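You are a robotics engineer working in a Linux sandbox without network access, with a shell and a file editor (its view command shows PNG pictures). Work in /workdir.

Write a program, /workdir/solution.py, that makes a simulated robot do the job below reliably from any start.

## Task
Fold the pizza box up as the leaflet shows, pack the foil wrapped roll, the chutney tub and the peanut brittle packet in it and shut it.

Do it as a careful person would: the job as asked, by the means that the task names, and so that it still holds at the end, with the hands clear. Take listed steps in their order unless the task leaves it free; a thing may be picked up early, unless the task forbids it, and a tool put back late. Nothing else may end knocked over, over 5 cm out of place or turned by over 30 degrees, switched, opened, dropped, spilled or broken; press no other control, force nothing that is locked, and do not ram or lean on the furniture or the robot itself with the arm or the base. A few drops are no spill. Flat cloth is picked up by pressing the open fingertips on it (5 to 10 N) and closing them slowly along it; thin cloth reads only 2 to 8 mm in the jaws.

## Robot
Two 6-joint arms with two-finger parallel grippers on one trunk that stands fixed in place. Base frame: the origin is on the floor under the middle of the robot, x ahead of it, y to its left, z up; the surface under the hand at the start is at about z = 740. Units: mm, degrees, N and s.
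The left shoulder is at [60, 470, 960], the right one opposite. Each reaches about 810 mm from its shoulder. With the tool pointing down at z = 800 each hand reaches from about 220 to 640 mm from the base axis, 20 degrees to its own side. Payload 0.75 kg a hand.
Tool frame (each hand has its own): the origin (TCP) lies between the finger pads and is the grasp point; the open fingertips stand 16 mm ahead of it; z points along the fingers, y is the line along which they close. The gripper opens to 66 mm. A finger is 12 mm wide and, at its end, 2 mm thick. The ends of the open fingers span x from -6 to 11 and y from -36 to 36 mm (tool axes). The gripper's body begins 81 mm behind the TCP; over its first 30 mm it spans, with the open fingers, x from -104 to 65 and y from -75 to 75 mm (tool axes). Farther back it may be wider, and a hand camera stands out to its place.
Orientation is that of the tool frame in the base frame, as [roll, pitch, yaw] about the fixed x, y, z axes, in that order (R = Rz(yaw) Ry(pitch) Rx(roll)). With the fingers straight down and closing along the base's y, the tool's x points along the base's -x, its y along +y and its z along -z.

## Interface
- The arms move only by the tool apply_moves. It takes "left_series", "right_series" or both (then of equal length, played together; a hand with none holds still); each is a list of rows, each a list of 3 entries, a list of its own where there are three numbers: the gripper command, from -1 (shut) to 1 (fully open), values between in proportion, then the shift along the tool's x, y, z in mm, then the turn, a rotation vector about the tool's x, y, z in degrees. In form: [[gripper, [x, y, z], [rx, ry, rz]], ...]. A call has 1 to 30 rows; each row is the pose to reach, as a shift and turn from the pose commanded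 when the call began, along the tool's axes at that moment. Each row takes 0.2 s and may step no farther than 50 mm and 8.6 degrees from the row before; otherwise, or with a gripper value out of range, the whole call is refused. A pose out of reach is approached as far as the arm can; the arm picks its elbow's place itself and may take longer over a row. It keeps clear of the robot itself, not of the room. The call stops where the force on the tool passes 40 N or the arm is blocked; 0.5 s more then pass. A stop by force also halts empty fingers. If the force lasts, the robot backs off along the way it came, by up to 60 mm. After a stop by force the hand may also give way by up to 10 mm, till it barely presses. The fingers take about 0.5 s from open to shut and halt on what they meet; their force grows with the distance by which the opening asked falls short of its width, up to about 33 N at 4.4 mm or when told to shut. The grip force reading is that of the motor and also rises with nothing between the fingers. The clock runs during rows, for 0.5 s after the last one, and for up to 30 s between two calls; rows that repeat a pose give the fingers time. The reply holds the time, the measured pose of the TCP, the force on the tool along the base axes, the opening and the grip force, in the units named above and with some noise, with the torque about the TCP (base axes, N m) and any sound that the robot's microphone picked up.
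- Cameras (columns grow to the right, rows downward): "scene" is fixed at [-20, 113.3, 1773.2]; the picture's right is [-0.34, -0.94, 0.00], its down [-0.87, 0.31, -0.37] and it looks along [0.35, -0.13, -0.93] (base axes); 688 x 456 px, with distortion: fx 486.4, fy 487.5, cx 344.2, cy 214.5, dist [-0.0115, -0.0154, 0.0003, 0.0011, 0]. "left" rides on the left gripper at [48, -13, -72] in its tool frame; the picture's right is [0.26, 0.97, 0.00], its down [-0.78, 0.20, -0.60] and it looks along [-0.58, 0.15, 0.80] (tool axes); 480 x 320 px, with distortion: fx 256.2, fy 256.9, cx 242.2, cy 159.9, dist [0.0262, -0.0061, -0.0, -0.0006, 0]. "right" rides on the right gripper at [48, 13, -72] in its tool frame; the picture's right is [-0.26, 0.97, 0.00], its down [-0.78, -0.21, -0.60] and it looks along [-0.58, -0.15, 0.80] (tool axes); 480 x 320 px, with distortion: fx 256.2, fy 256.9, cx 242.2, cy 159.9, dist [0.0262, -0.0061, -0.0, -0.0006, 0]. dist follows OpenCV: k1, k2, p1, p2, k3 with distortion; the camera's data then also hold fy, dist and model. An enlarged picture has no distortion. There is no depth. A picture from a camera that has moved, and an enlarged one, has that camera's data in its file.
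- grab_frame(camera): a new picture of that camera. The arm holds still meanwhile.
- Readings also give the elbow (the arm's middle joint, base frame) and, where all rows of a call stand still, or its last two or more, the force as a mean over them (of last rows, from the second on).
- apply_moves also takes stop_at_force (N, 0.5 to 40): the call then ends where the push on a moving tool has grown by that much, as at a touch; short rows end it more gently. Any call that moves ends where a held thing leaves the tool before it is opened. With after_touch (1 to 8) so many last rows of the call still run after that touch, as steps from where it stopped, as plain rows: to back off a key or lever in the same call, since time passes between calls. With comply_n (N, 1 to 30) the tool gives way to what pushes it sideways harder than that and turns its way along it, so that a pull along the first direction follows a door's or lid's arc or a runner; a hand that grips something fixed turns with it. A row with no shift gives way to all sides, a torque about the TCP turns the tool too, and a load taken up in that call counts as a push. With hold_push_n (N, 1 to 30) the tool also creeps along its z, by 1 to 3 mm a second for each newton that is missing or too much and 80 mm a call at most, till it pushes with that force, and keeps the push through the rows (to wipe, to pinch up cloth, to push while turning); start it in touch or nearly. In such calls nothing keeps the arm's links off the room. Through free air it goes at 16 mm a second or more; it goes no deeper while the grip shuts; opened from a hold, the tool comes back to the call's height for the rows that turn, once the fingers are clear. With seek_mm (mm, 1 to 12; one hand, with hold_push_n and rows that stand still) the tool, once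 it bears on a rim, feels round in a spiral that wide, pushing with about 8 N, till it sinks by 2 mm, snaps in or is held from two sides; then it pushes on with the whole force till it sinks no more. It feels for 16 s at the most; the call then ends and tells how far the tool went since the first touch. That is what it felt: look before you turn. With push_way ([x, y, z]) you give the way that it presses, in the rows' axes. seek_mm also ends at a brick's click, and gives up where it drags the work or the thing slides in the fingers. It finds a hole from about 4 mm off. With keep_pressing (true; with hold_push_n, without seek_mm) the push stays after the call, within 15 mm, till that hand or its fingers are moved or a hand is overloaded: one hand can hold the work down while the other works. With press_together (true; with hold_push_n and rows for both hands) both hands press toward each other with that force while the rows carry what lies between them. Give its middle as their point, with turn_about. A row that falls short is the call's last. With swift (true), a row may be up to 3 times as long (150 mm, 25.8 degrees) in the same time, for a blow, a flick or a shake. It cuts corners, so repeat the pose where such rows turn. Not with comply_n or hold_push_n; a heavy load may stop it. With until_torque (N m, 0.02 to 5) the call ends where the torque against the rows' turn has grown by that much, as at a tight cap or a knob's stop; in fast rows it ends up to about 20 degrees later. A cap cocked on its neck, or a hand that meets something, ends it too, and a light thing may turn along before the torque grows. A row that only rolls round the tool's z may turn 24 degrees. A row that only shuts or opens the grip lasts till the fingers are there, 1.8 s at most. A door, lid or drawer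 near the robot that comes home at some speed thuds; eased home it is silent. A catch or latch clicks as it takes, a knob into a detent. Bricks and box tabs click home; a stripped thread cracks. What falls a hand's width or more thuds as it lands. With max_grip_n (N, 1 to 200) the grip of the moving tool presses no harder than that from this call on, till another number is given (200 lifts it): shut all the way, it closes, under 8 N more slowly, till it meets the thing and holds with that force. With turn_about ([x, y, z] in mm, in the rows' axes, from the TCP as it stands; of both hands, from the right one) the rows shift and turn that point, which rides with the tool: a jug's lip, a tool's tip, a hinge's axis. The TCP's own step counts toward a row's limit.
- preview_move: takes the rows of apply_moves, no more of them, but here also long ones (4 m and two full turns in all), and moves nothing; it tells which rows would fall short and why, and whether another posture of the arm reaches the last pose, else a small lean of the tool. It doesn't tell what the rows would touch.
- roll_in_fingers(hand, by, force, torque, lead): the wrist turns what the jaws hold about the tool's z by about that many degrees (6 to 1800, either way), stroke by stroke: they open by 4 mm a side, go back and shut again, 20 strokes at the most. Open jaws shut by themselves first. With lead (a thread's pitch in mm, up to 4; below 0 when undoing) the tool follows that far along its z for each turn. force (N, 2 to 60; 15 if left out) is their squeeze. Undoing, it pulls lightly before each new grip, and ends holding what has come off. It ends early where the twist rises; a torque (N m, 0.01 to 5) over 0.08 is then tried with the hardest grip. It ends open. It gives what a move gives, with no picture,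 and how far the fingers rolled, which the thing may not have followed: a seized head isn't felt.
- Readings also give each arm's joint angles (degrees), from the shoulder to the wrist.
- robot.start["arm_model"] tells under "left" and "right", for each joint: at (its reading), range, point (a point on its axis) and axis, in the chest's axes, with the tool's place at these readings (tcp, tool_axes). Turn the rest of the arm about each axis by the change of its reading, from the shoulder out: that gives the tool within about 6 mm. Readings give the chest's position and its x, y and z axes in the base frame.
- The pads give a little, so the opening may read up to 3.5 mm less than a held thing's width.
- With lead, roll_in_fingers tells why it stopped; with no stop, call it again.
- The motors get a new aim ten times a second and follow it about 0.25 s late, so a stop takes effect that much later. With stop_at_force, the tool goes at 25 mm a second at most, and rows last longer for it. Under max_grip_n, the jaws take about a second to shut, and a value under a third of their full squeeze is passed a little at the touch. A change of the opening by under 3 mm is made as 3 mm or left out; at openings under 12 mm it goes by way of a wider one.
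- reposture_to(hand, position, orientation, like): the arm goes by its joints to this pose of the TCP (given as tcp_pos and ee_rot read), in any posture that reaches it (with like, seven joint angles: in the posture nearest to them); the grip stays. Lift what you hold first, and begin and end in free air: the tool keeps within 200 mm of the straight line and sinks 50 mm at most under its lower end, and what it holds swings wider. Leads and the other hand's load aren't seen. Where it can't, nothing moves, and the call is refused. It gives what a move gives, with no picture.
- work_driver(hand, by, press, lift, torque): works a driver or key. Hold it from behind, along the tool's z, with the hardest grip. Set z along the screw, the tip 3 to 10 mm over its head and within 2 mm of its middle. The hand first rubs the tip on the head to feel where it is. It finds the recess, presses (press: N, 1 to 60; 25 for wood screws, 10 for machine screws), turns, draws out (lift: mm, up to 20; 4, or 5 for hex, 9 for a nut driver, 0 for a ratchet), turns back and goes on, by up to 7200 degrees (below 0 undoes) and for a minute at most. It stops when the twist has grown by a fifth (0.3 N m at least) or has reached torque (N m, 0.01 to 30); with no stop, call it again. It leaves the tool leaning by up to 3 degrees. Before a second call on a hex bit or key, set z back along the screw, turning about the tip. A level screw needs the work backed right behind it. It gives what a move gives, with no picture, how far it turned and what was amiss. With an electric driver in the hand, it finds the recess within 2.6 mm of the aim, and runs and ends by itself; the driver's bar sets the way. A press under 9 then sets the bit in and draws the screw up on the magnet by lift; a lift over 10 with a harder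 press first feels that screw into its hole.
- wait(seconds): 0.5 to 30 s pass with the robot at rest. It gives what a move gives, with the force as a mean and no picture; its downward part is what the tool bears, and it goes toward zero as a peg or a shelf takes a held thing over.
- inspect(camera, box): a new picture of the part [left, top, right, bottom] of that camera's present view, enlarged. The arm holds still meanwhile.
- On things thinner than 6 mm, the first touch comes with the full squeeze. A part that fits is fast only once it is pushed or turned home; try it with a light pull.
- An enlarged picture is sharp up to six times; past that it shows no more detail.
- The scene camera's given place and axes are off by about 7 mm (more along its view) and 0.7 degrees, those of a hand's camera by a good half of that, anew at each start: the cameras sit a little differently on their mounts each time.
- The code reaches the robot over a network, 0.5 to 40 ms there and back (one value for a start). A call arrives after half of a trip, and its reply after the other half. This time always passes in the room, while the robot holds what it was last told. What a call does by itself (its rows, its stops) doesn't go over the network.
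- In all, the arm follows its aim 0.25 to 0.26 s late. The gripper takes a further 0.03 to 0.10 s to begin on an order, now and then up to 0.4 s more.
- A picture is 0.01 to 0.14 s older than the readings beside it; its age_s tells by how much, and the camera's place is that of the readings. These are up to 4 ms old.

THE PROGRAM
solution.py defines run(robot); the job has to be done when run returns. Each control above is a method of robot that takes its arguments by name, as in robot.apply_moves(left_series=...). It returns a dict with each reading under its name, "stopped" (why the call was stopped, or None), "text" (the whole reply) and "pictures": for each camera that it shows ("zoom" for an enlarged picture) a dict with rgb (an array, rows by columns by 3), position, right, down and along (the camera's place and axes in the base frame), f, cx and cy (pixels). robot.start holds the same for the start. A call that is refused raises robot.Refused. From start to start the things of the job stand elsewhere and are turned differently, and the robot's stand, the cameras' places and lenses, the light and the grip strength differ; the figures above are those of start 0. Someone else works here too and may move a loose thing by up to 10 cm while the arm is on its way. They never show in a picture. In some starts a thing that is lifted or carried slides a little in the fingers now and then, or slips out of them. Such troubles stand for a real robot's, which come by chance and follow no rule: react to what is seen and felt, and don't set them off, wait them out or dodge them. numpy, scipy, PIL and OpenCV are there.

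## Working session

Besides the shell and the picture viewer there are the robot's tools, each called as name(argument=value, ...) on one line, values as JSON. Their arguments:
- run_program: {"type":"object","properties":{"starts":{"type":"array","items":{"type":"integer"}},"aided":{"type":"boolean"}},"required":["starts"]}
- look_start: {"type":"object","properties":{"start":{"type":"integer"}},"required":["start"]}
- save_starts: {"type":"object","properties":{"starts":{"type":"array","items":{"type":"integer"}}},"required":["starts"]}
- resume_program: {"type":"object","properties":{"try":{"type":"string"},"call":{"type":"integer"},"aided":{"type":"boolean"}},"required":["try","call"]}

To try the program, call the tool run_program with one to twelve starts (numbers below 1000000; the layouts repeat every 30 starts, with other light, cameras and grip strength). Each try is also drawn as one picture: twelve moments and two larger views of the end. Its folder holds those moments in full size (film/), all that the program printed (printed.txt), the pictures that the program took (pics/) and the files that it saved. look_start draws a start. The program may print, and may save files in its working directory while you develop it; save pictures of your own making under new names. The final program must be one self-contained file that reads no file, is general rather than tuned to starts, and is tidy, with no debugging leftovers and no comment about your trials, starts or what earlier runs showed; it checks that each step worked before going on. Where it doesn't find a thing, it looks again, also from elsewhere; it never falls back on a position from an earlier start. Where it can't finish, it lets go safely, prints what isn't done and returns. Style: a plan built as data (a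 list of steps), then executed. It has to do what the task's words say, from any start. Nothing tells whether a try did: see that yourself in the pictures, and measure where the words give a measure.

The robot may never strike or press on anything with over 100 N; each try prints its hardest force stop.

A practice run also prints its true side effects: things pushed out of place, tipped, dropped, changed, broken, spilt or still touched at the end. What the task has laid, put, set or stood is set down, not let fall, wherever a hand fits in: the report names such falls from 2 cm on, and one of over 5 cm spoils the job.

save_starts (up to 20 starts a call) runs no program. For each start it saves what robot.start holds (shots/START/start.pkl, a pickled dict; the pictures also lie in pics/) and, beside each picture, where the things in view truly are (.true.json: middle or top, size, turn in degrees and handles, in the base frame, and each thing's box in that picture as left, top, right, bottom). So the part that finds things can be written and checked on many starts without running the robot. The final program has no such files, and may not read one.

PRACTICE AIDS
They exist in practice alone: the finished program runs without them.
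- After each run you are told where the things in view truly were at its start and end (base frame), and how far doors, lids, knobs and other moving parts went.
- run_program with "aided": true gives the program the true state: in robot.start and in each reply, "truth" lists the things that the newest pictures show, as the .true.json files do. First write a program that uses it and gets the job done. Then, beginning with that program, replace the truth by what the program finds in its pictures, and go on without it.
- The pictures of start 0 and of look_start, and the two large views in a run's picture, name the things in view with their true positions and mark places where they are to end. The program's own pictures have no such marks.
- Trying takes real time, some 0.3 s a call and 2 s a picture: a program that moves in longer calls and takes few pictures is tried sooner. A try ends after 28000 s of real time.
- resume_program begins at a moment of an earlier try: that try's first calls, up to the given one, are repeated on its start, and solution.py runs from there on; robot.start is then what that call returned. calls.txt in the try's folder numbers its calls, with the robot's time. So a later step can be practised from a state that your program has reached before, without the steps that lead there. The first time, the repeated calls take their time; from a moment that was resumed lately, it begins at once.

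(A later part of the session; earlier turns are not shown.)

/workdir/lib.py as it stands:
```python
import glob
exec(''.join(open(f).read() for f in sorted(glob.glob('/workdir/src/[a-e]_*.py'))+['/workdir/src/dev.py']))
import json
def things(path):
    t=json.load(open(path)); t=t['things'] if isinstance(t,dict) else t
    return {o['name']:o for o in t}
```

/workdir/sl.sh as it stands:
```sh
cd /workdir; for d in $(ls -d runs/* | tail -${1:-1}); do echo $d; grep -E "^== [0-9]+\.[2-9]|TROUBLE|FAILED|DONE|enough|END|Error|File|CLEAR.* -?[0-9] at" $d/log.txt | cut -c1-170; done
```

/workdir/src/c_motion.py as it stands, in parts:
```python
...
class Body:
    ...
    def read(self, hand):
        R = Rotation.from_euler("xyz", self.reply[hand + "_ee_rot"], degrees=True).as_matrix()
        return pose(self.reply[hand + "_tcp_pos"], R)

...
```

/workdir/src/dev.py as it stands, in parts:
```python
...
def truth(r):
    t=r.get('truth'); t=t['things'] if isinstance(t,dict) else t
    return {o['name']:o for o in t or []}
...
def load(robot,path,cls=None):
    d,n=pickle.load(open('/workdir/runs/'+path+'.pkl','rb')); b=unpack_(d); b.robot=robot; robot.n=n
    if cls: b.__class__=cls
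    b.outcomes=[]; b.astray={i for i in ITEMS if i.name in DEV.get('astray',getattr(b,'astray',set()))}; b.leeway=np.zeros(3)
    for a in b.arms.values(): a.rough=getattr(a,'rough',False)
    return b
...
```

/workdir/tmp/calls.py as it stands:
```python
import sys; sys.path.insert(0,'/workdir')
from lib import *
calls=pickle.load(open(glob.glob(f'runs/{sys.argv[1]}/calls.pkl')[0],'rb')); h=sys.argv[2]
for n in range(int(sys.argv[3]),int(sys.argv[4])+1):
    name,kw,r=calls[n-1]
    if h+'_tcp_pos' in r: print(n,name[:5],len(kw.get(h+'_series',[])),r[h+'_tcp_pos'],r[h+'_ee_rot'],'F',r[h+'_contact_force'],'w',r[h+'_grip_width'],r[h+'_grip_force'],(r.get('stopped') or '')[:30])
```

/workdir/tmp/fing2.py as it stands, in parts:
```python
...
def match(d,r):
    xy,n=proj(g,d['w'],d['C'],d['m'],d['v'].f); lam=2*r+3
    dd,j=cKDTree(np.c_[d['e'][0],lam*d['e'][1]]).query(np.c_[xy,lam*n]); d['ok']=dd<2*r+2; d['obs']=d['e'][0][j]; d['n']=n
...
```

run_program(starts=[49,54,59,36,56,30,34,35,37,41,42,44], aided=true)

```text
start 49: the program ran to its end; ended at 1742 s after 817 calls; force stops 0; side effects: none; picture: runs/099_start49/film.png
truly, at the start (base frame, mm): pizza box middle [368.0, -287.0, 741.0], turned 170.0 degrees; foil wrapped roll middle [445.0, 5.0, 752.0], turned -2.0 degrees; pizza box inside top [368.0, -289.0, 743.0], turned 170.0 degrees; chutney tub middle [433.0, 195.0, 752.0], turned 159.0 degrees; peanut brittle packet middle [304.0, 11.0, 749.0], turned -35.0 degrees; pizza box front wall middle [388.0, -176.0, 741.0], turned to -0.0 degrees (shut 90.0, open 0.0); pizza box right side middle [262.0, -268.0, 741.0], turned to -0.0 degrees (shut 90.0, open 0.0); pizza box right front ear middle [282.0, -157.0, 741.0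], turned to -0.0 degrees (shut 90.0, open 0.0); pizza box wall top middle [393.0, -148.0, 741.0], turned to -0.0 degrees (shut 90.0, open 0.0); pizza box inner wall middle [398.0, -120.0, 741.0], turned to -0.0 degrees (shut 90.0, open 0.0); pizza box left side middle [473.0, -306.0, 741.0], turned to -0.0 degrees (shut 90.0, open 0.0); pizza box left front ear middle [493.0, -195.0, 741.0], turned to -0.0 degrees (shut 90.0, open 0.0); pizza box back wall middle [348.0, -397.0, 741.0], turned to -0.0 degrees (shut 90.0, open 0.0); pizza box right back ear middle [243.0, -378.0, 741.0], turned to 0.0 degrees (shut 90.0, open 0.0); pizza box left back ear middle [454.0, -416.0, 741.0], turned to 0.0 degrees (shut 90.0, open 0.0); pizza box lid middle [329.0, -503.0, 741.0], turned to 0.0 degrees (shut 90.0, open 0.0)
truly, at the end (base frame, mm): pizza box middle [363.0, 47.0, 741.0], turned -180.0 degrees; pizza box wall top middle [363.0, 130.0, 792.0], turned to 93.9 degrees (shut 90.0, open 0.0); pizza box front wall middle [363.0, 134.0, 767.0], turned to 89.5 degrees (shut 90.0, open 0.0)
truly, parts that move: pizza box front wall turns from 90 (shut) to 0 (open) degrees: -0 at the start, -0.2 to 90.7 on the way, 89.5 at the end; pizza box right side turns from 90 (shut) to 0 (open) degrees: -0 at the start, -0 to 145.1 on the way, 89.7 at the end; pizza box right front ear turns from 90 (shut) to 0 (open) degrees: -0 at the start, -24.4 to 141.9 on the way, 89.6 at the end; pizza box wall top turns from 90 (shut) to 0 (open) degrees: -0 at the start, -0.5 to 93.9 on the way, 93.9 at the end; pizza box inner wall turns from 90 (shut) to 0 (open) degrees: -0 at the start, -0 to 145.3 on the way, 86.6 at the end; pizza box left side turns from 90 (shut) to 0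 (open) degrees: -0 at the start, -0 to 140.9 on the way, 89.7 at the end; pizza box left front ear turns from 90 (shut) to 0 (open) degrees: -0 at the start, -13.1 to 144.1 on the way, 89.6 at the end; pizza box back wall turns from 90 (shut) to 0 (open) degrees: -0 at the start, -1.3 to 90.5 on the way, 87.5 at the end

start 54: the program ran to its end; ended at 1689 s after 761 calls; force stops 0; side effects: none; picture: runs/099_start54/film.png
truly, at the start (base frame, mm): pizza box middle [281.0, -78.0, 741.0], turned 151.0 degrees; foil wrapped roll middle [471.0, 251.0, 752.0], turned -129.0 degrees; pizza box inside top [280.0, -80.0, 743.0], turned 151.0 degrees; chutney tub middle [356.0, 195.0, 752.0], turned 119.0 degrees; peanut brittle packet middle [355.0, 297.0, 749.0], turned -48.0 degrees; pizza box inner wall middle [362.0, 70.0, 741.0], turned to -0.0 degrees (shut 90.0, open 0.0); pizza box wall top middle [348.0, 45.0, 741.0], turned to -0.0 degrees (shut 90.0, open 0.0); pizza box front wall middle [334.0, 20.0, 741.0], turned to -0.0 degrees (shut 90.0, open 0.0); pizza box right front ear middle [241.0, 72.0, 741.0], turned to -0.0 degrees (shut 90.0, open 0.0); pizza box left front ear middle [428.0, -31.0, 741.0], turned to -0.0 degrees (shut 90.0, open 0.0); pizza box left side middle [375.0, -130.0, 741.0], turned to -0.0 degrees (shut 90.0, open 0.0); pizza box right side middle [187.0, -27.0, 741.0], turned to -0.0 degrees (shut 90.0, open 0.0); pizza box back wall middle [227.0, -177.0, 741.0], turned to -0.0 degrees (shut 90.0, open 0.0); pizza box left back ear middle [321.0, -228.0, 741.0], turned to 0.0 degrees (shut 90.0, open 0.0); leaflet middle [694.0, -60.0, 873.0], turned -85.0 degrees; pizza box lid middle [175.0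, -271.0, 741.0], turned to -0.0 degrees (shut 90.0, open 0.0)
truly, at the end (base frame, mm): pizza box middle [371.0, 47.0, 741.0], turned -180.0 degrees; pizza box wall top middle [370.0, 130.0, 792.0], turned to 93.9 degrees (shut 90.0, open 0.0); pizza box right front ear middle [318.0, 130.0, 767.0], turned to 89.6 degrees (shut 90.0, open 0.0); pizza box front wall middle [370.0, 134.0, 767.0], turned to 89.5 degrees (shut 90.0, open 0.0)
truly, parts that move: pizza box inner wall turns from 90 (shut) to 0 (open) degrees: -0 at the start, -0 to 141.1 on the way, 86.6 at the end; pizza box wall top turns from 90 (shut) to 0 (open) degrees: -0 at the start, -0.6 to 93.9 on the way, 93.9 at the end; pizza box front wall turns from 90 (shut) to 0 (open) degrees: -0 at the start, -0.2 to 90.6 on the way, 89.5 at the end; pizza box right front ear turns from 90 (shut) to 0 (open) degrees: -0 at the start, -18.1 to 143.6 on the way, 89.6 at the end; pizza box left front ear turns from 90 (shut) to 0 (open) degrees: -0 at the start, -12.9 to 143.3 on the way, 89.6 at the end; pizza box left side turns from 90 (shut) to 0 (open) degrees: -0 at the start, -0 to 140.8 on the way, 89.7 at the end; pizza box right side turns from 90 (shut) to 0 (open) degrees: -0 at the start, -0 to 142.7 on the way, 89.7 at the end; pizza box back wall turns from 90 (shut) to 0 (open) degrees: -0 at the start, -1.2 to 90.5 on the way, 87.6 at the end

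start 59: the program ran to its end; ended at 1926 s after 890 calls; force stops 0; side effects: none; picture: runs/099_start59/film.png
truly, at the start (base frame, mm): pizza box middle [294.0, -30.0, 741.0], turned -149.0 degrees; foil wrapped roll middle [474.0, 162.0, 752.0], turned -54.0 degrees; pizza box inside top [295.0, -31.0, 743.0], turned -149.0 degrees; chutney tub middle [312.0, 227.0, 752.0], turned 164.0 degrees; peanut brittle packet middle [353.0, 382.0, 749.0], turned -144.0 degrees; pizza box left side middle [386.0, 25.0, 741.0], turned to -0.0 degrees (shut 90.0, open 0.0); pizza box back wall middle [351.0, -127.0, 741.0], turned to -0.0 degrees (shut 90.0, open 0.0); pizza box left back ear middle [443.0, -72.0, 741.0], turned to 0.0 degrees (shut 90.0, open 0.0); pizza box front wall middle [237.0, 67.0, 741.0], turned to -0.0 degrees (shut 90.0, open 0.0); pizza box left front ear middle [329.0, 121.0, 741.0], turned to -0.0 degrees (shut 90.0, open 0.0); pizza box right side middle [201.0, -84.0, 741.0], turned to -0.0 degrees (shut 90.0, open 0.0); pizza box wall top middle [222.0, 92.0, 741.0], turned to -0.0 degrees (shut 90.0, open 0.0); pizza box right back ear middle [259.0, -181.0, 741.0], turned to 0.0 degrees (shut 90.0, open 0.0); pizza box inner wall middle [207.0, 116.0, 741.0], turned to -0.0 degrees (shut 90.0, open 0.0); pizza box lid middle [405.0, -219.0, 741.0], turned to 0.0 degrees (shut 90.0, open 0.0); pizza box left lid wing middle [490.0, -172.0, 741.0], turned to 0.0 degrees (shut 90.0, open 0.0)
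truly, at the end (base frame, mm): pizza box middle [365.0, 44.0, 741.0], turned 179.0 degrees; pizza box wall top middle [366.0, 127.0, 792.0], turned to 92.2 degrees (shut 90.0, open 0.0); pizza box front wall middle [366.0, 131.0, 767.0], turned to 89.5 degrees (shut 90.0, open 0.0)
truly, parts that move: pizza box left side turns from 90 (shut) to 0 (open) degrees: -0 at the start, -0 to 139.6 on the way, 89.5 at the end; pizza box back wall turns from 90 (shut) to 0 (open) degrees: -0 at the start, -1.1 to 90.5 on the way, 88.3 at the end; pizza box left back ear turns from 90 (shut) to 0 (open) degrees: 0 at the start, -10.2 to 144.4 on the way, 89.5 at the end; pizza box front wall turns from 90 (shut) to 0 (open) degrees: -0 at the start, -0.2 to 90.7 on the way, 89.5 at the end; pizza box left front ear turns from 90 (shut) to 0 (open) degrees: -0 at the start, -10.2 to 144.7 on the way, 89.6 at the end; pizza box right side turns from 90 (shut) to 0 (open) degrees: -0 at the start, -0 to 142.3 on the way, 89.5 at the end; pizza box wall top turns from 90 (shut) to 0 (open) degrees: -0 at the start, -0.5 to 93.2 on the way, 92.2 at the end; pizza box right back ear turns from 90 (shut) to 0 (open) degrees: 0 at the start, -16.7 to 146.2 on the way, 89.5 at the end

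start 36: the program ran to its end; ended at 1985 s after 918 calls; force stops 0; side effects: none; picture: runs/099_start36/film.png
truly, at the start (base frame, mm): pizza box middle [445.0, -153.0, 741.0], turned 171.0 degrees; foil wrapped roll middle [532.0, 95.0, 752.0], turned 56.0 degrees; pizza box inside top [445.0, -154.0, 743.0], turned 171.0 degrees; chutney tub middle [352.0, 74.0, 752.0], turned -47.0 degrees; peanut brittle packet middle [390.0, 207.0, 749.0], turned -50.0 degrees; pizza box right side middle [339.0, -137.0, 741.0], turned to -0.0 degrees (shut 90.0, open 0.0); pizza box right front ear middle [356.0, -25.0, 741.0], turned to -0.0 degrees (shut 90.0, open 0.0); pizza box right back ear middle [322.0, -247.0, 741.0], turned to 0.0 degrees (shut 90.0, open 0.0); pizza box inner wall middle [471.0, 15.0, 741.0], turned to -0.0 degrees (shut 90.0, open 0.0); pizza box front wall middle [462.0, -42.0, 741.0], turned to -0.0 degrees (shut 90.0, open 0.0); pizza box wall top middle [466.0, -13.0, 741.0], turned to -0.0 degrees (shut 90.0, open 0.0); pizza box back wall middle [428.0, -264.0, 741.0], turned to -0.0 degrees (shut 90.0, open 0.0); pizza box left side middle [551.0, -169.0, 741.0], turned to -0.0 degrees (shut 90.0, open 0.0); pizza box left front ear middle [568.0, -58.0, 741.0], turned to -0.0 degrees (shut 90.0, open 0.0); pizza box right lid wing middle [316.0, -358.0, 741.0], turned to 0.0 degrees (shut 90.0, open 0.0); pizza box left back ear middle [534.0, -279.0, 741.0], turned to 0.0 degrees (shut 90.0, open 0.0)
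truly, at the end (base frame, mm): pizza box middle [370.0, 44.0, 741.0], turned 180.0 degrees; pizza box wall top middle [370.0, 128.0, 792.0], turned to 92.6 degrees (shut 90.0, open 0.0); pizza box right front ear middle [318.0, 128.0, 767.0], turned to 89.6 degrees (shut 90.0, open 0.0); pizza box front wall middle [370.0, 131.0, 767.0], turned to 89.5 degrees (shut 90.0, open 0.0)
truly, parts that move: pizza box right side turns from 90 (shut) to 0 (open) degrees: -0 at the start, -0 to 143 on the way, 89.5 at the end; pizza box right front ear turns from 90 (shut) to 0 (open) degrees: -0 at the start, -18.9 to 144.6 on the way, 89.6 at the end; pizza box right back ear turns from 90 (shut) to 0 (open) degrees: 0 at the start, -18.9 to 145.8 on the way, 89.8 at the end; pizza box inner wall turns from 90 (shut) to 0 (open) degrees: -0 at the start, -0 to 142.6 on the way, 87.9 at the end; pizza box front wall turns from 90 (shut) to 0 (open) degrees: -0 at the start, -0.2 to 90.7 on the way, 89.5 at the end; pizza box wall top turns from 90 (shut) to 0 (open) degrees: -0 at the start, -0.5 to 92.6 on the way, 92.6 at the end; pizza box back wall turns from 90 (shut) to 0 (open) degrees: -0 at the start, -1.5 to 90.5 on the way, 87.6 at the end; pizza box left side turns from 90 (shut) to 0 (open) degrees: -0 at the start, -0 to 141.9 on the way, 89.5 at the end

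start 56: the program ran to its end; ended at 1956 s after 909 calls; force stops 0; side effects: none; picture: runs/099_start56/film.png
truly, at the start (base frame, mm): pizza box middle [329.0, -214.0, 741.0], turned -160.0 degrees; foil wrapped roll middle [396.0, 201.0, 752.0], turned -18.0 degrees; pizza box inside top [329.0, -215.0, 743.0], turned -160.0 degrees; chutney tub middle [408.0, 110.0, 752.0], turned 10.0 degrees; peanut brittle packet middle [278.0, 49.0, 749.0], turned -115.0 degrees; pizza box left side middle [429.0, -177.0, 741.0], turned to -0.0 degrees (shut 90.0, open 0.0); pizza box back wall middle [368.0, -319.0, 741.0], turned to -0.0 degrees (shut 90.0, open 0.0); pizza box front wall middle [290.0, -109.0, 741.0], turned to -0.0 degrees (shut 90.0, open 0.0); pizza box left back ear middle [468.0, -281.0, 741.0], turned to 0.0 degrees (shut 90.0, open 0.0); pizza box left front ear middle [390.0, -71.0, 741.0], turned to -0.0 degrees (shut 90.0, open 0.0); pizza box right side middle [228.0, -251.0, 741.0], turned to -0.0 degrees (shut 90.0, open 0.0); pizza box wall top middle [280.0, -81.0, 741.0], turned to -0.0 degrees (shut 90.0, open 0.0); pizza box inner wall middle [270.0, -55.0, 741.0], turned to -0.0 degrees (shut 90.0, open 0.0); pizza box right back ear middle [267.0, -356.0, 741.0], turned to 0.0 degrees (shut 90.0, open 0.0); pizza box right front ear middle [189.0, -146.0, 741.0], turned to -0.0 degrees (shut 90.0, open 0.0); leaflet middle [658.0, -225.0, 873.0], turned -95.0 degrees
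truly, at the end (base frame, mm): pizza box middle [368.0, 49.0, 741.0], turned -180.0 degrees; pizza box wall top middle [367.0, 132.0, 792.0], turned to 91.4 degrees (shut 90.0, open 0.0); pizza box right front ear middle [315.0, 132.0, 767.0], turned to 89.6 degrees (shut 90.0, open 0.0); pizza box front wall middle [367.0, 135.0, 767.0], turned to 89.5 degrees (shut 90.0, open 0.0); pizza box inner wall middle [367.0, 129.0, 767.0], turned to 89.1 degrees (shut 90.0, open 0.0)
truly, parts that move: pizza box left side turns from 90 (shut) to 0 (open) degrees: -0 at the start, -0 to 142.3 on the way, 89.4 at the end; pizza box back wall turns from 90 (shut) to 0 (open) degrees: -0 at the start, -1.2 to 90.5 on the way, 87.7 at the end; pizza box front wall turns from 90 (shut) to 0 (open) degrees: -0 at the start, -0.2 to 90.6 on the way, 89.5 at the end; pizza box left back ear turns from 90 (shut) to 0 (open) degrees: 0 at the start, -16.5 to 145.7 on the way, 89.4 at the end; pizza box left front ear turns from 90 (shut) to 0 (open) degrees: -0 at the start, -16.5 to 145.2 on the way, 89.6 at the end; pizza box right side turns from 90 (shut) to 0 (open) degrees: -0 at the start, -0 to 138.8 on the way, 89.4 at the end; pizza box wall top turns from 90 (shut) to 0 (open) degrees: -0 at the start, -0.3 to 93.3 on the way, 91.4 at the end; pizza box inner wall turns from 90 (shut) to 0 (open) degrees: -0 at the start, -0.1 to 140.4 on the way, 89.1 at the end

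start 30: the program ran to its end; ended at 1925 s after 911 calls; force stops 0; side effects: none; picture: runs/099_start30/film.png
truly, at the start (base frame, mm): pizza box middle [356.0, -111.0, 741.0], turned -177.0 degrees; foil wrapped roll middle [491.0, 125.0, 752.0], turned 137.0 degrees; pizza box inside top [356.0, -113.0, 743.0], turned -177.0 degrees; chutney tub middle [352.0, 148.0, 752.0], turned 148.0 degrees; peanut brittle packet middle [301.0, 288.0, 749.0], turned 51.0 degrees; pizza box right side middle [249.0, -117.0, 741.0], turned to -0.0 degrees (shut 90.0, open 0.0); pizza box back wall middle [362.0, -223.0, 741.0], turned to -0.0 degrees (shut 90.0, open 0.0); pizza box front wall middle [350.0, 1.0, 741.0], turned to -0.0 degrees (shut 90.0, open 0.0); pizza box left side middle [463.0, -105.0, 741.0], turned to -0.0 degrees (shut 90.0, open 0.0); pizza box right back ear middle [255.0, -228.0, 741.0], turned to 0.0 degrees (shut 90.0, open 0.0); pizza box wall top middle [349.0, 30.0, 741.0], turned to -0.0 degrees (shut 90.0, open 0.0); pizza box right front ear middle [243.0, -4.0, 741.0], turned to -0.0 degrees (shut 90.0, open 0.0); pizza box left back ear middle [469.0, -217.0, 741.0], turned to 0.0 degrees (shut 90.0, open 0.0); pizza box left front ear middle [457.0, 7.0, 741.0], turned to -0.0 degrees (shut 90.0, open 0.0); pizza box inner wall middle [347.0, 58.0, 741.0], turned to -0.0 degrees (shut 90.0, open 0.0); pizza box lid middle [367.0, -330.0, 741.0], turned to 0.0 degrees (shut 90.0, open 0.0)
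truly, at the end (base frame, mm): pizza box middle [380.0, 50.0, 741.0], turned -179.0 degrees; pizza box wall top middle [379.0, 134.0, 792.0], turned to 93.1 degrees (shut 90.0, open 0.0); pizza box right front ear middle [326.0, 133.0, 767.0], turned to 89.6 degrees (shut 90.0, open 0.0); pizza box front wall middle [379.0, 137.0, 767.0], turned to 89.5 degrees (shut 90.0, open 0.0)
truly, parts that move: pizza box right side turns from 90 (shut) to 0 (open) degrees: -0 at the start, -0 to 141.3 on the way, 89.6 at the end; pizza box back wall turns from 90 (shut) to 0 (open) degrees: -0 at the start, -1.2 to 90.5 on the way, 87.6 at the end; pizza box front wall turns from 90 (shut) to 0 (open) degrees: -0 at the start, -0.2 to 90.6 on the way, 89.5 at the end; pizza box left side turns from 90 (shut) to 0 (open) degrees: -0 at the start, -0 to 139.8 on the way, 89.6 at the end; pizza box right back ear turns from 90 (shut) to 0 (open) degrees: 0 at the start, -13.9 to 146.4 on the way, 89.8 at the end; pizza box wall top turns from 90 (shut) to 0 (open) degrees: -0 at the start, -0.6 to 93.1 on the way, 93.1 at the end; pizza box right front ear turns from 90 (shut) to 0 (open) degrees: -0 at the start, -13.9 to 145.2 on the way, 89.6 at the end; pizza box left back ear turns from 90 (shut) to 0 (open) degrees: 0 at the start, -10.8 to 144.1 on the way, 89.8 at the end

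start 34: the program ran to its end; ended at 2421 s after 1099 calls; force stops 0; side effects: none; picture: runs/099_start34/film.png
truly, at the start (base frame, mm): pizza box middle [395.0, -26.0, 741.0], turned -158.0 degrees; foil wrapped roll middle [476.0, 176.0, 752.0], turned 156.0 degrees; pizza box inside top [396.0, -28.0, 743.0], turned -158.0 degrees; chutney tub middle [561.0, 263.0, 752.0], turned -104.0 degrees; peanut brittle packet middle [408.0, 330.0, 749.0], turned -124.0 degrees; pizza box right front ear middle [254.0, 39.0, 741.0], turned to -0.0 degrees (shut 90.0, open 0.0); pizza box right side middle [296.0, -66.0, 741.0], turned to -0.0 degrees (shut 90.0, open 0.0); pizza box front wall middle [354.0, 78.0, 741.0], turned to -0.0 degrees (shut 90.0, open 0.0); pizza box wall top middle [343.0, 105.0, 741.0], turned to -0.0 degrees (shut 90.0, open 0.0); pizza box inner wall middle [332.0, 132.0, 741.0], turned to -0.0 degrees (shut 90.0, open 0.0); pizza box right back ear middle [337.0, -169.0, 741.0], turned to 0.0 degrees (shut 90.0, open 0.0); pizza box left front ear middle [453.0, 118.0, 741.0], turned to -0.0 degrees (shut 90.0, open 0.0); pizza box back wall middle [437.0, -130.0, 741.0], turned to -0.0 degrees (shut 90.0, open 0.0); pizza box left side middle [495.0, 14.0, 741.0], turned to -0.0 degrees (shut 90.0, open 0.0); pizza box left back ear middle [536.0, -90.0, 741.0], turned to 0.0 degrees (shut 90.0, open 0.0); pizza box right lid wing middle [387.0, -269.0, 741.0], turned to 0.0 degrees (shut 90.0, open 0.0)
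truly, at the end (base frame, mm): pizza box middle [367.0, 46.0, 741.0], turned 180.0 degrees; pizza box wall top middle [368.0, 130.0, 792.0], turned to 93.6 degrees (shut 90.0, open 0.0); pizza box right front ear middle [315.0, 130.0, 767.0], turned to 89.6 degrees (shut 90.0, open 0.0); pizza box front wall middle [368.0, 133.0, 767.0], turned to 89.5 degrees (shut 90.0, open 0.0); pizza box inner wall middle [368.0, 126.0, 767.0], turned to 86.9 degrees (shut 90.0, open 0.0); pizza box lid flap middle [368.0, 122.0, 772.0], turned to 86.0 degrees (shut 90.0, open 0.0)
truly, parts that move: pizza box right front ear turns from 90 (shut) to 0 (open) degrees: -0 at the start, -19.1 to 143.7 on the way, 89.6 at the end; pizza box right side turns from 90 (shut) to 0 (open) degrees: -0 at the start, -0 to 143.1 on the way, 89.7 at the end; pizza box front wall turns from 90 (shut) to 0 (open) degrees: -0 at the start, -0.2 to 90.6 on the way, 89.5 at the end; pizza box wall top turns from 90 (shut) to 0 (open) degrees: -0 at the start, -0.7 to 94.4 on the way, 93.6 at the end; pizza box inner wall turns from 90 (shut) to 0 (open) degrees: -0 at the start, -0 to 142 on the way, 86.9 at the end; pizza box right back ear turns from 90 (shut) to 0 (open) degrees: 0 at the start, -19.1 to 146.9 on the way, 89.4 at the end; pizza box left front ear turns from 90 (shut) to 0 (open) degrees: -0 at the start, -11.3 to 145.1 on the way, 89.6 at the end; pizza box back wall turns from 90 (shut) to 0 (open) degrees: -0 at the start, -1.1 to 90.5 on the way, 87.5 at the end

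start 35: the program ran to its end; ended at 1963 s after 860 calls; force stops 0; side effects: none; picture: runs/099_start35/film.png
truly, at the start (base frame, mm): pizza box middle [360.0, -133.0, 741.0], turned -157.0 degrees; foil wrapped roll middle [238.0, 164.0, 752.0], turned 86.0 degrees; pizza box inside top [361.0, -135.0, 743.0], turned -157.0 degrees; chutney tub middle [522.0, 68.0, 752.0], turned 86.0 degrees; peanut brittle packet middle [430.0, 229.0, 749.0], turned -8.0 degrees; pizza box right side middle [262.0, -176.0, 741.0], turned to -0.0 degrees (shut 90.0, open 0.0); pizza box front wall middle [316.0, -30.0, 741.0], turned to -0.0 degrees (shut 90.0, open 0.0); pizza box back wall middle [405.0, -237.0, 741.0], turned to -0.0 degrees (shut 90.0, open 0.0); pizza box right front ear middle [218.0, -72.0, 741.0], turned to -0.0 degrees (shut 90.0, open 0.0); pizza box right back ear middle [306.0, -278.0, 741.0], turned to 0.0 degrees (shut 90.0, open 0.0); pizza box wall top middle [305.0, -4.0, 741.0], turned to -0.0 degrees (shut 90.0, open 0.0); pizza box left side middle [459.0, -91.0, 741.0], turned to -0.0 degrees (shut 90.0, open 0.0); pizza box inner wall middle [293.0, 22.0, 741.0], turned to -0.0 degrees (shut 90.0, open 0.0); pizza box left front ear middle [414.0, 12.0, 741.0], turned to -0.0 degrees (shut 90.0, open 0.0); pizza box left back ear middle [503.0, -194.0, 741.0], turned to 0.0 degrees (shut 90.0, open 0.0); pizza box lid middle [447.0, -335.0, 741.0], turned to 0.0 degrees (shut 90.0, open 0.0)
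truly, at the end (base frame, mm): pizza box middle [371.0, 45.0, 741.0], turned 179.0 degrees; pizza box wall top middle [372.0, 128.0, 792.0], turned to 90.7 degrees (shut 90.0, open 0.0); pizza box right front ear middle [319.0, 129.0, 767.0], turned to 89.6 degrees (shut 90.0, open 0.0)
truly, parts that move: pizza box right side turns from 90 (shut) to 0 (open) degrees: -0 at the start, -0 to 139.8 on the way, 89.4 at the end; pizza box front wall turns from 90 (shut) to 0 (open) degrees: -0 at the start, -0.2 to 90.6 on the way, 89.5 at the end; pizza box back wall turns from 90 (shut) to 0 (open) degrees: -0 at the start, -1.1 to 90.5 on the way, 87.5 at the end; pizza box right front ear turns from 90 (shut) to 0 (open) degrees: -0 at the start, -10.8 to 145.2 on the way, 89.6 at the end; pizza box right back ear turns from 90 (shut) to 0 (open) degrees: 0 at the start, -10.7 to 148.3 on the way, 89.4 at the end; pizza box wall top turns from 90 (shut) to 0 (open) degrees: -0 at the start, -0.4 to 93.9 on the way, 90.7 at the end; pizza box left side turns from 90 (shut) to 0 (open) degrees: -0 at the start, -0 to 142.2 on the way, 89.4 at the end; pizza box inner wall turns from 90 (shut) to 0 (open) degrees: -0 at the start, -0 to 142.3 on the way, 89.8 at the end

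start 37: the program ran to its end; ended at 1773 s after 812 calls; force stops 0; side effects: none; picture: runs/099_start37/film.png
truly, at the start (base frame, mm): pizza box middle [381.0, -192.0, 741.0], turned 150.0 degrees; foil wrapped roll middle [437.0, 108.0, 752.0], turned 105.0 degrees; pizza box inside top [380.0, -193.0, 743.0], turned 150.0 degrees; chutney tub middle [355.0, 216.0, 752.0], turned 121.0 degrees; peanut brittle packet middle [298.0, 75.0, 749.0], turned 148.0 degrees; pizza box right side middle [288.0, -137.0, 741.0], turned to -0.0 degrees (shut 90.0, open 0.0); pizza box right front ear middle [345.0, -40.0, 741.0], turned to -0.0 degrees (shut 90.0, open 0.0); pizza box right back ear middle [232.0, -234.0, 741.0], turned to 0.0 degrees (shut 90.0, open 0.0); pizza box front wall middle [437.0, -95.0, 741.0], turned to -0.0 degrees (shut 90.0, open 0.0); pizza box back wall middle [324.0, -288.0, 741.0], turned to -0.0 degrees (shut 90.0, open 0.0); pizza box inner wall middle [466.0, -45.0, 741.0], turned to -0.0 degrees (shut 90.0, open 0.0); pizza box wall top middle [452.0, -70.0, 741.0], turned to -0.0 degrees (shut 90.0, open 0.0); pizza box left side middle [473.0, -246.0, 741.0], turned to -0.0 degrees (shut 90.0, open 0.0); pizza box left front ear middle [530.0, -149.0, 741.0], turned to -0.0 degrees (shut 90.0, open 0.0); pizza box left back ear middle [416.0, -342.0, 741.0], turned to 0.0 degrees (shut 90.0, open 0.0); pizza box right lid wing middle [185.0, -335.0, 741.0], turned to 0.0 degrees (shut 90.0, open 0.0)
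truly, at the end (base frame, mm): pizza box middle [368.0, 47.0, 741.0], turned 180.0 degrees; pizza box wall top middle [369.0, 131.0, 792.0], turned to 93.1 degrees (shut 90.0, open 0.0); pizza box right front ear middle [316.0, 131.0, 767.0], turned to 89.6 degrees (shut 90.0, open 0.0); pizza box front wall middle [369.0, 134.0, 767.0], turned to 89.5 degrees (shut 90.0, open 0.0)
truly, parts that move: pizza box right side turns from 90 (shut) to 0 (open) degrees: -0 at the start, -0 to 138.3 on the way, 89.6 at the end; pizza box right front ear turns from 90 (shut) to 0 (open) degrees: -0 at the start, -7.6 to 141.9 on the way, 89.6 at the end; pizza box right back ear turns from 90 (shut) to 0 (open) degrees: 0 at the start, -7.5 to 146.5 on the way, 89.5 at the end; pizza box front wall turns from 90 (shut) to 0 (open) degrees: -0 at the start, -0.2 to 90.7 on the way, 89.5 at the end; pizza box back wall turns from 90 (shut) to 0 (open) degrees: -0 at the start, -1.1 to 90.5 on the way, 88.8 at the end; pizza box inner wall turns from 90 (shut) to 0 (open) degrees: -0 at the start, -0 to 140.6 on the way, 87.4 at the end; pizza box wall top turns from 90 (shut) to 0 (open) degrees: -0 at the start, -1.7 to 94 on the way, 93.1 at the end; pizza box left side turns from 90 (shut) to 0 (open) degrees: -0 at the start, -0 to 142.5 on the way, 89.6 at the end

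start 41: the program ran to its end; ended at 1965 s after 914 calls; force stops 1, the hardest at 40 N; side effects: none; picture: runs/099_start41/film.png
truly, at the start (base frame, mm): pizza box middle [383.0, -116.0, 741.0], turned 176.0 degrees; foil wrapped roll middle [588.0, 205.0, 752.0], turned 161.0 degrees; pizza box inside top [383.0, -118.0, 743.0], turned 176.0 degrees; chutney tub middle [416.0, 208.0, 752.0], turned -101.0 degrees; peanut brittle packet middle [579.0, 107.0, 749.0], turned 173.0 degrees; pizza box right side middle [276.0, -109.0, 741.0], turned to -0.0 degrees (shut 90.0, open 0.0); pizza box right back ear middle [269.0, -220.0, 741.0], turned to 0.0 degrees (shut 90.0, open 0.0); pizza box back wall middle [375.0, -228.0, 741.0], turned to -0.0 degrees (shut 90.0, open 0.0); pizza box front wall middle [390.0, -4.0, 741.0], turned to -0.0 degrees (shut 90.0, open 0.0); pizza box right front ear middle [284.0, 3.0, 741.0], turned to -0.0 degrees (shut 90.0, open 0.0); pizza box wall top middle [392.0, 25.0, 741.0], turned to -0.0 degrees (shut 90.0, open 0.0); pizza box left side middle [490.0, -123.0, 741.0], turned to -0.0 degrees (shut 90.0, open 0.0); pizza box inner wall middle [394.0, 53.0, 741.0], turned to -0.0 degrees (shut 90.0, open 0.0); pizza box left back ear middle [482.0, -235.0, 741.0], turned to 0.0 degrees (shut 90.0, open 0.0); pizza box left front ear middle [497.0, -11.0, 741.0], turned to -0.0 degrees (shut 90.0, open 0.0); pizza box lid middle [368.0, -335.0, 741.0], turned to 0.0 degrees (shut 90.0, open 0.0)
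truly, at the end (base frame, mm): pizza box middle [370.0, 42.0, 741.0], turned 180.0 degrees; peanut brittle packet middle [334.0, 63.0, 752.0], turned -90.0 degrees; pizza box wall top middle [370.0, 126.0, 792.0], turned to 93.9 degrees (shut 90.0, open 0.0); pizza box right front ear middle [317.0, 126.0, 767.0], turned to 89.6 degrees (shut 90.0, open 0.0); pizza box front wall middle [370.0, 129.0, 767.0], turned to 89.5 degrees (shut 90.0, open 0.0)
truly, parts that move: pizza box right side turns from 90 (shut) to 0 (open) degrees: -0 at the start, -0 to 142 on the way, 89.7 at the end; pizza box right back ear turns from 90 (shut) to 0 (open) degrees: 0 at the start, -15.9 to 145 on the way, 89.4 at the end; pizza box back wall turns from 90 (shut) to 0 (open) degrees: -0 at the start, -1.2 to 90.5 on the way, 87.8 at the end; pizza box front wall turns from 90 (shut) to 0 (open) degrees: -0 at the start, -0.2 to 90.6 on the way, 89.5 at the end; pizza box right front ear turns from 90 (shut) to 0 (open) degrees: -0 at the start, -16 to 145.2 on the way, 89.6 at the end; pizza box wall top turns from 90 (shut) to 0 (open) degrees: -0 at the start, -0.3 to 93.9 on the way, 93.9 at the end; pizza box left side turns from 90 (shut) to 0 (open) degrees: -0 at the start, -0 to 140 on the way, 89.7 at the end; pizza box inner wall turns from 90 (shut) to 0 (open) degrees: -0 at the start, -0 to 144.7 on the way, 86.6 at the end

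start 42: the program ran to its end; ended at 1879 s after 866 calls; force stops 0; side effects: none; picture: runs/099_start42/film.png
truly, at the start (base frame, mm): pizza box middle [351.0, -114.0, 741.0], turned 169.0 degrees; foil wrapped roll middle [561.0, 100.0, 752.0], turned -66.0 degrees; pizza box inside top [350.0, -115.0, 743.0], turned 169.0 degrees; chutney tub middle [433.0, 130.0, 752.0], turned 48.0 degrees; peanut brittle packet middle [314.0, 213.0, 749.0], turned 140.0 degrees; pizza box back wall middle [328.0, -224.0, 741.0], turned to -0.0 degrees (shut 90.0, open 0.0); pizza box right side middle [246.0, -93.0, 741.0], turned to -0.0 degrees (shut 90.0, open 0.0); pizza box right back ear middle [224.0, -202.0, 741.0], turned to 0.0 degrees (shut 90.0, open 0.0); pizza box inner wall middle [384.0, 52.0, 741.0], turned to -0.0 degrees (shut 90.0, open 0.0); pizza box left side middle [456.0, -135.0, 741.0], turned to -0.0 degrees (shut 90.0, open 0.0); pizza box front wall middle [373.0, -4.0, 741.0], turned to -0.0 degrees (shut 90.0, open 0.0); pizza box left back ear middle [433.0, -245.0, 741.0], turned to 0.0 degrees (shut 90.0, open 0.0); pizza box wall top middle [379.0, 25.0, 741.0], turned to -0.0 degrees (shut 90.0, open 0.0); pizza box right front ear middle [268.0, 18.0, 741.0], turned to -0.0 degrees (shut 90.0, open 0.0); pizza box lid middle [307.0, -329.0, 741.0], turned to 0.0 degrees (shut 90.0, open 0.0); pizza box left front ear middle [478.0, -25.0, 741.0], turned to -0.0 degrees (shut 90.0, open 0.0)
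truly, at the end (base frame, mm): pizza box middle [366.0, 42.0, 741.0], turned 179.0 degrees; pizza box wall top middle [367.0, 125.0, 792.0], turned to 92.9 degrees (shut 90.0, open 0.0); pizza box right front ear middle [315.0, 126.0, 767.0], turned to 89.6 degrees (shut 90.0, open 0.0); pizza box front wall middle [367.0, 129.0, 767.0], turned to 89.5 degrees (shut 90.0, open 0.0)
truly, parts that move: pizza box back wall turns from 90 (shut) to 0 (open) degrees: -0 at the start, -1.2 to 90.5 on the way, 89.6 at the end; pizza box right side turns from 90 (shut) to 0 (open) degrees: -0 at the start, -0 to 140 on the way, 89.6 at the end; pizza box right back ear turns from 90 (shut) to 0 (open) degrees: 0 at the start, -11.2 to 145.8 on the way, 89.6 at the end; pizza box inner wall turns from 90 (shut) to 0 (open) degrees: -0 at the start, -0 to 141.1 on the way, 87.6 at the end; pizza box left side turns from 90 (shut) to 0 (open) degrees: -0 at the start, -0 to 140.9 on the way, 89.6 at the end; pizza box front wall turns from 90 (shut) to 0 (open) degrees: -0 at the start, -0.2 to 90.6 on the way, 89.5 at the end; pizza box left back ear turns from 90 (shut) to 0 (open) degrees: 0 at the start, -12.9 to 144.9 on the way, 89.6 at the end; pizza box wall top turns from 90 (shut) to 0 (open) degrees: -0 at the start, -0.7 to 92.9 on the way, 92.9 at the end

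start 44: the program ran to its end; ended at 681 s after 282 calls; force stops 0; side effects: none; picture: runs/099_start44/film.png
truly, at the start (base frame, mm): pizza box middle [409.0, -250.0, 741.0], turned -150.0 degrees; foil wrapped roll middle [494.0, 48.0, 752.0], turned -174.0 degrees; pizza box inside top [410.0, -251.0, 743.0], turned -150.0 degrees; chutney tub middle [293.0, -22.0, 752.0], turned 48.0 degrees; peanut brittle packet middle [476.0, 177.0, 749.0], turned -72.0 degrees; pizza box front wall middle [354.0, -152.0, 741.0], turned to -0.0 degrees (shut 90.0, open 0.0); pizza box wall top middle [340.0, -127.0, 741.0], turned to -0.0 degrees (shut 90.0, open 0.0); pizza box right front ear middle [261.0, -205.0, 741.0], turned to -0.0 degrees (shut 90.0, open 0.0); pizza box inner wall middle [325.0, -102.0, 741.0], turned to -0.0 degrees (shut 90.0, open 0.0); pizza box right side middle [316.0, -303.0, 741.0], turned to -0.0 degrees (shut 90.0, open 0.0); pizza box left front ear middle [447.0, -99.0, 741.0], turned to -0.0 degrees (shut 90.0, open 0.0); pizza box left side middle [503.0, -197.0, 741.0], turned to -0.0 degrees (shut 90.0, open 0.0); pizza box back wall middle [465.0, -347.0, 741.0], turned to -0.0 degrees (shut 90.0, open 0.0); pizza box right back ear middle [372.0, -400.0, 741.0], turned to 0.0 degrees (shut 90.0, open 0.0); pizza box left back ear middle [558.0, -294.0, 741.0], turned to 0.0 degrees (shut 90.0, open 0.0)
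truly, at the end (base frame, mm): pizza box middle [384.0, -71.0, 741.0], turned -174.0 degrees; foil wrapped roll middle [374.0, 207.0, 752.0], turned 179.0 degrees; pizza box inside top [384.0, -73.0, 743.0], turned -174.0 degrees; chutney tub middle [280.0, 264.0, 752.0], turned 92.0 degrees; peanut brittle packet middle [484.0, 210.0, 749.0], turned 179.0 degrees; pizza box lid flap middle [420.0, -390.0, 742.0], turned to 0.0 degrees (shut 90.0, open 0.0); pizza box right lid wing middle [313.0, -303.0, 742.0], turned to 0.3 degrees (shut 90.0, open 0.0); pizza box lid middle [409.0, -289.0, 742.0], turned to -0.0 degrees (shut 90.0, open 0.0); pizza box left lid wing middle [505.0, -281.0, 742.0], turned to 0.3 degrees (shut 90.0, open 0.0)
truly, parts that move: pizza box front wall turns from 90 (shut) to 0 (open) degrees: -0 at the start, -0 to 0.1 on the way, 0 at the end; pizza box wall top turns from 90 (shut) to 0 (open) degrees: -0 at the start, -0 to -0 on the way, 0 at the end; pizza box right front ear turns from 90 (shut) to 0 (open) degrees: -0 at the start, -0 to -0 on the way, -0 at the end; pizza box inner wall turns from 90 (shut) to 0 (open) degrees: -0 at the start, -0 to -0 on the way, 0 at the end; pizza box right side turns from 90 (shut) to 0 (open) degrees: -0 at the start, -0 to 0.5 on the way, 0.4 at the end; pizza box left front ear turns from 90 (shut) to 0 (open) degrees: -0 at the start, -0 to -0 on the way, -0 at the end; pizza box left side turns from 90 (shut) to 0 (open) degrees: -0 at the start, -0 to 0.4 on the way, 0.4 at the end; pizza box back wall turns from 90 (shut) to 0 (open) degrees: -0 at the start, -0 to 0.1 on the way, 0 at the end
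FAILED slide the blank into place
```

```bash
cd /workdir && sh sl.sh 12
```

```text
runs/099_start30
== 18.2 fold the far wing in (call 599, 1259s)
DONE call 911
END sim 1925.2 real 1139 cpu 36
runs/099_start34
TROUBLE 100 the box does not slide into place
== 5.2 slide the blank into place (call 101, 236s)
TROUBLE 158 the box does not slide into place
== 5.3 slide the blank into place (call 159, 382s)
== 18.2 fold the far wing in (call 741, 1667s)
== 18.3 fold the far wing in (call 815, 1814s)
TROUBLE 1005 the fingers missed the chutney tub
== 23.2 pack the chutney tub (call 1008, 2239s)
DONE call 1099
END sim 2420.9 real 1399 cpu 43
runs/099_start35
TROUBLE 118 the box does not slide into place
== 5.2 slide the blank into place (call 119, 274s)
TROUBLE 768 the fingers missed the chutney tub
== 23.2 pack the chutney tub (call 771, 1774s)
DONE call 860
END sim 1962.7 real 1191 cpu 37
runs/099_start36
TROUBLE 36 stopped in row 4 (left hand): the held thing left the tool
== 2.2 put the foil wrapped roll out of the way (call 39, 70s)
TROUBLE 776 stopped in row 5 (left hand): the held thing left the tool
== 22.2 pack the foil wrapped roll (call 780, 1719s)
TROUBLE 819 the fingers missed the chutney tub
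== 23.2 pack the chutney tub (call 822, 1794s)
DONE call 918
END sim 1985.4 real 1181 cpu 37
runs/099_start37
DONE call 812
END sim 1773.2 real 1059 cpu 33
runs/099_start41
TROUBLE 732 stopped in row 22 (left hand): the force on the tool passed its limit at 40 N (the readings are from after the stop)
== 22.2 pack the foil wrapped roll (call 741, 1643s)
== 22.3 pack the foil wrapped roll (call 791, 1729s)
DONE call 914
END sim 1965.2 real 1116 cpu 37
runs/099_start42
DONE call 866
END sim 1878.7 real 1052 cpu 34
runs/099_start44
TROUBLE 38 stopped in row 7 (left hand): the held thing left the tool
== 2.2 put the foil wrapped roll out of the way (call 42, 75s)
TROUBLE 167 the box does not slide into place
== 5.2 slide the blank into place (call 168, 370s)
TROUBLE 225 the box does not slide into place
== 5.3 slide the blank into place (call 226, 535s)
TROUBLE 281 the box does not slide into place
FAILED slide the blank into place the box does not slide into place
END sim 681.3 real 419 cpu 12
runs/099_start49
DONE call 817
END sim 1742.0 real 1034 cpu 34
runs/099_start54
DONE call 761
END sim 1689.4 real 999 cpu 32
runs/099_start56
DONE call 909
END sim 1955.8 real 1192 cpu 36
runs/099_start59
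TROUBLE 104 the box does not slide into place
== 5.2 slide the blank into place (call 105, 236s)
DONE call 890
END sim 1926.4 real 1159 cpu 36
```

```bash
cd /workdir && cat > tmp/drags.py <<'EOF'
import glob,re,sys
for d in sorted(glob.glob(f'runs/{sys.argv[1]}_*')):
    L=open(d+'/log.txt').read().split('\n'); out=[]; last=None; drag=False; step=''
    for l in L:
        m=re.match(r'== (\d+)',l)
        if m: step=m[1]
        if 'dragged' in l: drag=True
        m=re.search(r'look [\d/ ]+ (-?\d+),(-?\d+),(-?\d+)',l)
        if m:
            p=tuple(map(int,m.groups()))
            if drag and (step=='5' or abs(last[2])>4): out.append(f"{round(((p[0]-last[0])**2+(p[1]-last[1])**2)**.5)}:{last[2]}>{p[2]}")
            drag=False; last=p
    print(d[5:],' '.join(out))
EOF
python3 tmp/drags.py 099; grep -A22 "^== 22.1" runs/099_start41/log.txt | cut -c1-130; for s in 34 35 36; do grep -A9 "^== 23.1" runs/099_start$s/log.txt | grep -E "spot|took" | cut -c1-100; done
```

```text
099_start30 41:2>1
099_start34 27:22>18 5:18>15 8:15>14 1:14>12 5:12>11 2:11>9 2:9>9 5:9>8 1:8>7 1:7>6 2:6>5 5:5>5
099_start35 69:23>19 6:19>17 2:17>15 4:15>12 1:12>11 2:11>7 1:7>6 1:6>4
099_start36 95:-9>-2 12:-2>-1
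099_start37 129:-31>-11 13:-11>-4
099_start41 44:-3>-2 13:-6>-3
099_start42 48:-11>-5 4:-5>-3
099_start44 181:30>21 10:21>19 3:19>18 2:18>17 1:17>16 0:16>17 1:17>15 3:15>14 3:14>10 4:10>11 2:11>11 0:11>10 1:10>9 1:9>7 4:7>7
099_start49 193:-10>-5 17:-5>-3 21:-5>-2
099_start54 86:-29>-12 8:-12>-6 3:-6>-4 5:-6>-2
099_start56 143:20>10 7:10>8 2:8>6 2:6>4
099_start59 81:31>11 17:11>9 6:9>7 3:7>6 0:6>5 3:5>4
== 22.1 pack the foil wrapped roll (call 716, 1592s)
721 spot f 543,219 None true 551,216,752
724 spot f 543,219 d7,-2,1 true 551,216,752
731 took l 187,154,17 186,191,17 e 7,6,11 w 36.7 4.6 | 371,50,741 0 t0 back=38 nbe=84 fbe=85 
STOP 732 stopped in row 22 (left hand): the force on the tool passed its limit at 40 N (the readings are from after the
TROUBLE 732 stopped in row 22 (left hand): the force on the tool passed its limit at 40 N (the readings are from after the stop)
734 down l 181,151,5 180,186,5 e 2,2,0 w 34.7 5.9 | 340,-105,741 -1 t0 lid=1 
741 look 99 341,-104,-2 e1,1,-1 back=37/36 nw=94/90
== 22.2 pack the foil wrapped roll (call 741, 1643s)
752 look 99 370,41,-0 e0,0,-0 top=90/78
760 spot f 539,221 d5,-2,-0 true 546,219,752
760 spot f 539,221 d16,-1,-2 true 546,219,752
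760 spot f 539,221 d0,0,0 true 546,219,752
perch 552 216 -12
764 spot f 539,221 None true 546,219,752
767 spot f 539,221 None true 546,219,752
770 spot f 539,221 d20,0,-0 true 546,219,752
778 took l 190,164,6 188,199,6 e 1,1,1 w 34.7 5.6 | 370,41,741 0 t0 top=78 inner=101 back=36 
780 down l -1,-58,8 -1,-23,8 e -1,0,0 w 35.1 6.1 | 370,40,741 0 t0 
786 look 98 370,41,-0 e0,1,-0
== 22.3 pack the foil wrapped roll (call 791, 1729s)
803 spot f 354,3 d1,-2,1 true 354,1,755
803 spot f 354,3 d-2,-1,2 true 354,1,755
1001 spot c 561,265 d0,2,0 true 561,263,752
1005 took l 189,221,4 189,221,4 e -2,0,-2 w 0.0 8.7 | 
1016 spot c 478,257 d0,2,0 true 478,256,752
1016 spot c 478,257 d0,3,0 true 478,256,752
1016 spot c 478,257 d0,0,0 true 478,256,752
759 spot c 537,215 d2,1,0 true 537,219,752
768 took l 166,176,7 166,176,7 e -1,2,1 w 0.0 9.6 | 
779 spot c 575,174 d3,0,0 true 575,178,752
779 spot c 575,174 d1,0,0 true 575,178,752
779 spot c 575,174 d0,0,0 true 575,178,752
813 spot c 297,213 d-1,0,0 true 295,215,752
819 took l -75,170,6 -75,170,6 e 1,-1,0 w 0.0 6.2 | 
830 spot c 334,301 d0,1,0 true 332,304,752
830 spot c 334,301 d2,1,0 true 332,304,752
830 spot c 334,301 d0,0,0 true 332,304,752
```

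```bash
cd /workdir && python3 tmp/calls.py 099_start41 left 722 735; python3 - <<'EOF'
import sys; sys.path.insert(0,'/workdir')
from lib import *
calls=pickle.load(open('runs/099_start41/calls.pkl','rb'))
for n in range(723,735):
    r=calls[n-1][2]; T=truth(r)
    if 'left_joint angles' in r: print(n, r['left_joint angles'], [(k[:8],o['centre']) for k,o in T.items() if k in('pizza box','foil wrapped roll','leaflet')])
print(calls[731][2]['text'][:300])
EOF
ls runs/099_start41/film
```

```text
722 apply 5 [558.1, 223.9, 919.3] [-179.7, -14.9, 17.7] F [18.1, -10.0, -0.3] w 65.9 0.1 
723 apply 1 [558.0, 224.5, 918.6] [-179.6, -14.9, 17.7] F [18.5, -10.1, 0.3] w 65.9 0.0 
725 apply 6 [547.5, 218.2, 784.9] [-179.1, 0.7, 3.3] F [0.9, -0.7, 3.2] w 56.9 0.0 
726 apply 1 [547.9, 217.7, 787.4] [-179.5, 0.1, 3.6] F [19.4, -10.1, -5.3] w 56.9 0.1 
727 apply 4 [550.7, 216.5, 773.3] [-179.8, -0.5, 3.9] F [-7.2, 3.9, 17.0] w 56.9 0.3 
728 apply 1 [553.0, 215.6, 773.0] [180.0, -1.1, 4.0] F [-13.5, 6.2, 23.6] w 57.3 1.3 
729 apply 1 [553.3, 215.5, 773.1] [-179.8, -1.0, 3.4] F [-10.3, 4.8, 20.4] w 57.3 0.2 
730 apply 1 [552.9, 215.8, 772.9] [-179.7, -1.2, 2.5] F [12.9, -7.5, 21.3] w 56.9 0.0 
731 apply 3 [554.7, 223.5, 772.6] [-179.3, -1.0, 3.1] F [1.5, 1.1, 24.2] w 36.7 4.6 
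732 apply 22 [371.2, 2.0, 806.7] [178.2, -1.6, 1.1] F [2.6, -2.9, 3.1] w 34.7 5.6 stopped in row 22 (left hand):
733 apply 24 [548.7, 219.7, 772.1] [-179.1, 0.0, 3.4] F [2.5, -1.6, 6.8] w 34.7 6.5 
734 apply 4 [549.1, 219.8, 760.6] [-179.1, 0.0, 3.4] F [-1.8, 1.4, 7.3] w 34.7 5.9 
735 apply 4 [548.7, 219.2, 760.6] [-179.2, 0.1, 3.4] F [1.8, -0.4, -0.8] w 46.8 0.0 
723 [30.3, 36.2, 0.0, 64.3, -12.1, 70.0, -128.7] [('pizza bo', [371.0, 50.0, 741.0]), ('foil wra', [551.0, 216.0, 752.0])]
725 [27.5, 52.3, 0.0, 59.5, -0.5, 69.2, -149.1] [('pizza bo', [371.0, 50.0, 741.0]), ('foil wra', [551.0, 216.0, 752.0])]
726 [27.5, 51.7, 0.0, 60.3, -0.4, 68.3, -148.8] [('pizza bo', [371.0, 50.0, 741.0]), ('foil wra', [551.0, 216.0, 752.0])]
727 [27.5, 53.1, 0.0, 60.4, -0.5, 66.2, -148.4] [('pizza bo', [371.0, 50.0, 741.0]), ('foil wra', [551.0, 216.0, 752.0])]
728 [27.5, 53.3, 0.0, 60.1, -0.7, 65.6, -148.3] [('pizza bo', [371.0, 50.0, 741.0]), ('foil wra', [551.0, 216.0, 752.0])]
729 [27.5, 53.5, 0.0, 59.6, -0.7, 66.1, -148.9] [('pizza bo', [371.0, 50.0, 741.0]), ('foil wra', [551.0, 216.0, 752.0])]
730 [27.6, 53.3, 0.0, 60.0, -1.0, 65.8, -149.5] [('pizza bo', [371.0, 50.0, 741.0]), ('foil wra', [551.0, 216.0, 752.0])]
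731 [26.9, 53.1, 0.0, 60.5, -1.2, 65.8, -149.5] [('pizza bo', [371.0, 50.0, 741.0]), ('foil wra', [552.0, 222.0, 752.0])]
732 [56.5, 50.7, 0.0, 58.3, -0.4, 68.6, -122.3] [('pizza bo', [340.0, -105.0, 741.0]), ('foil wra', [369.0, 0.0, 785.0])]
733 [27.4, 53.2, 0.0, 60.4, -0.9, 66.8, -148.9] [('pizza bo', [340.0, -105.0, 741.0]), ('foil wra', [546.0, 219.0, 752.0])]
734 [27.4, 54.4, 0.0, 60.5, -0.8, 65.6, -148.9] [('pizza bo', [340.0, -105.0, 741.0]), ('foil wra', [546.0, 219.0, 752.0])]
time_s: 1622.0
left_tcp_pos: [371.2, 2.0, 806.7]
left_ee_rot: [178.2, -1.6, 1.1]
left_contact_force: [2.6, -2.9, 3.1]
left_wrist_torque: [-0.06, 0.03, -0.03]
left_grip_width: 34.7
left_grip_force: 5.6
left_joint angles: [56.5, 50.7, 0.0, 58.3, -0.4, 68.6, -122.3]
left_elbow: [209.1, 245.0, 1104.0]
r
00_0s.png
01_68s.png
02_138s.png
03_285s.png
04_558s.png
05_775s.png
06_900s.png
07_1173s.png
08_1593s.png
09_1791s.png
10_1814s.png
11_1965s.png
```

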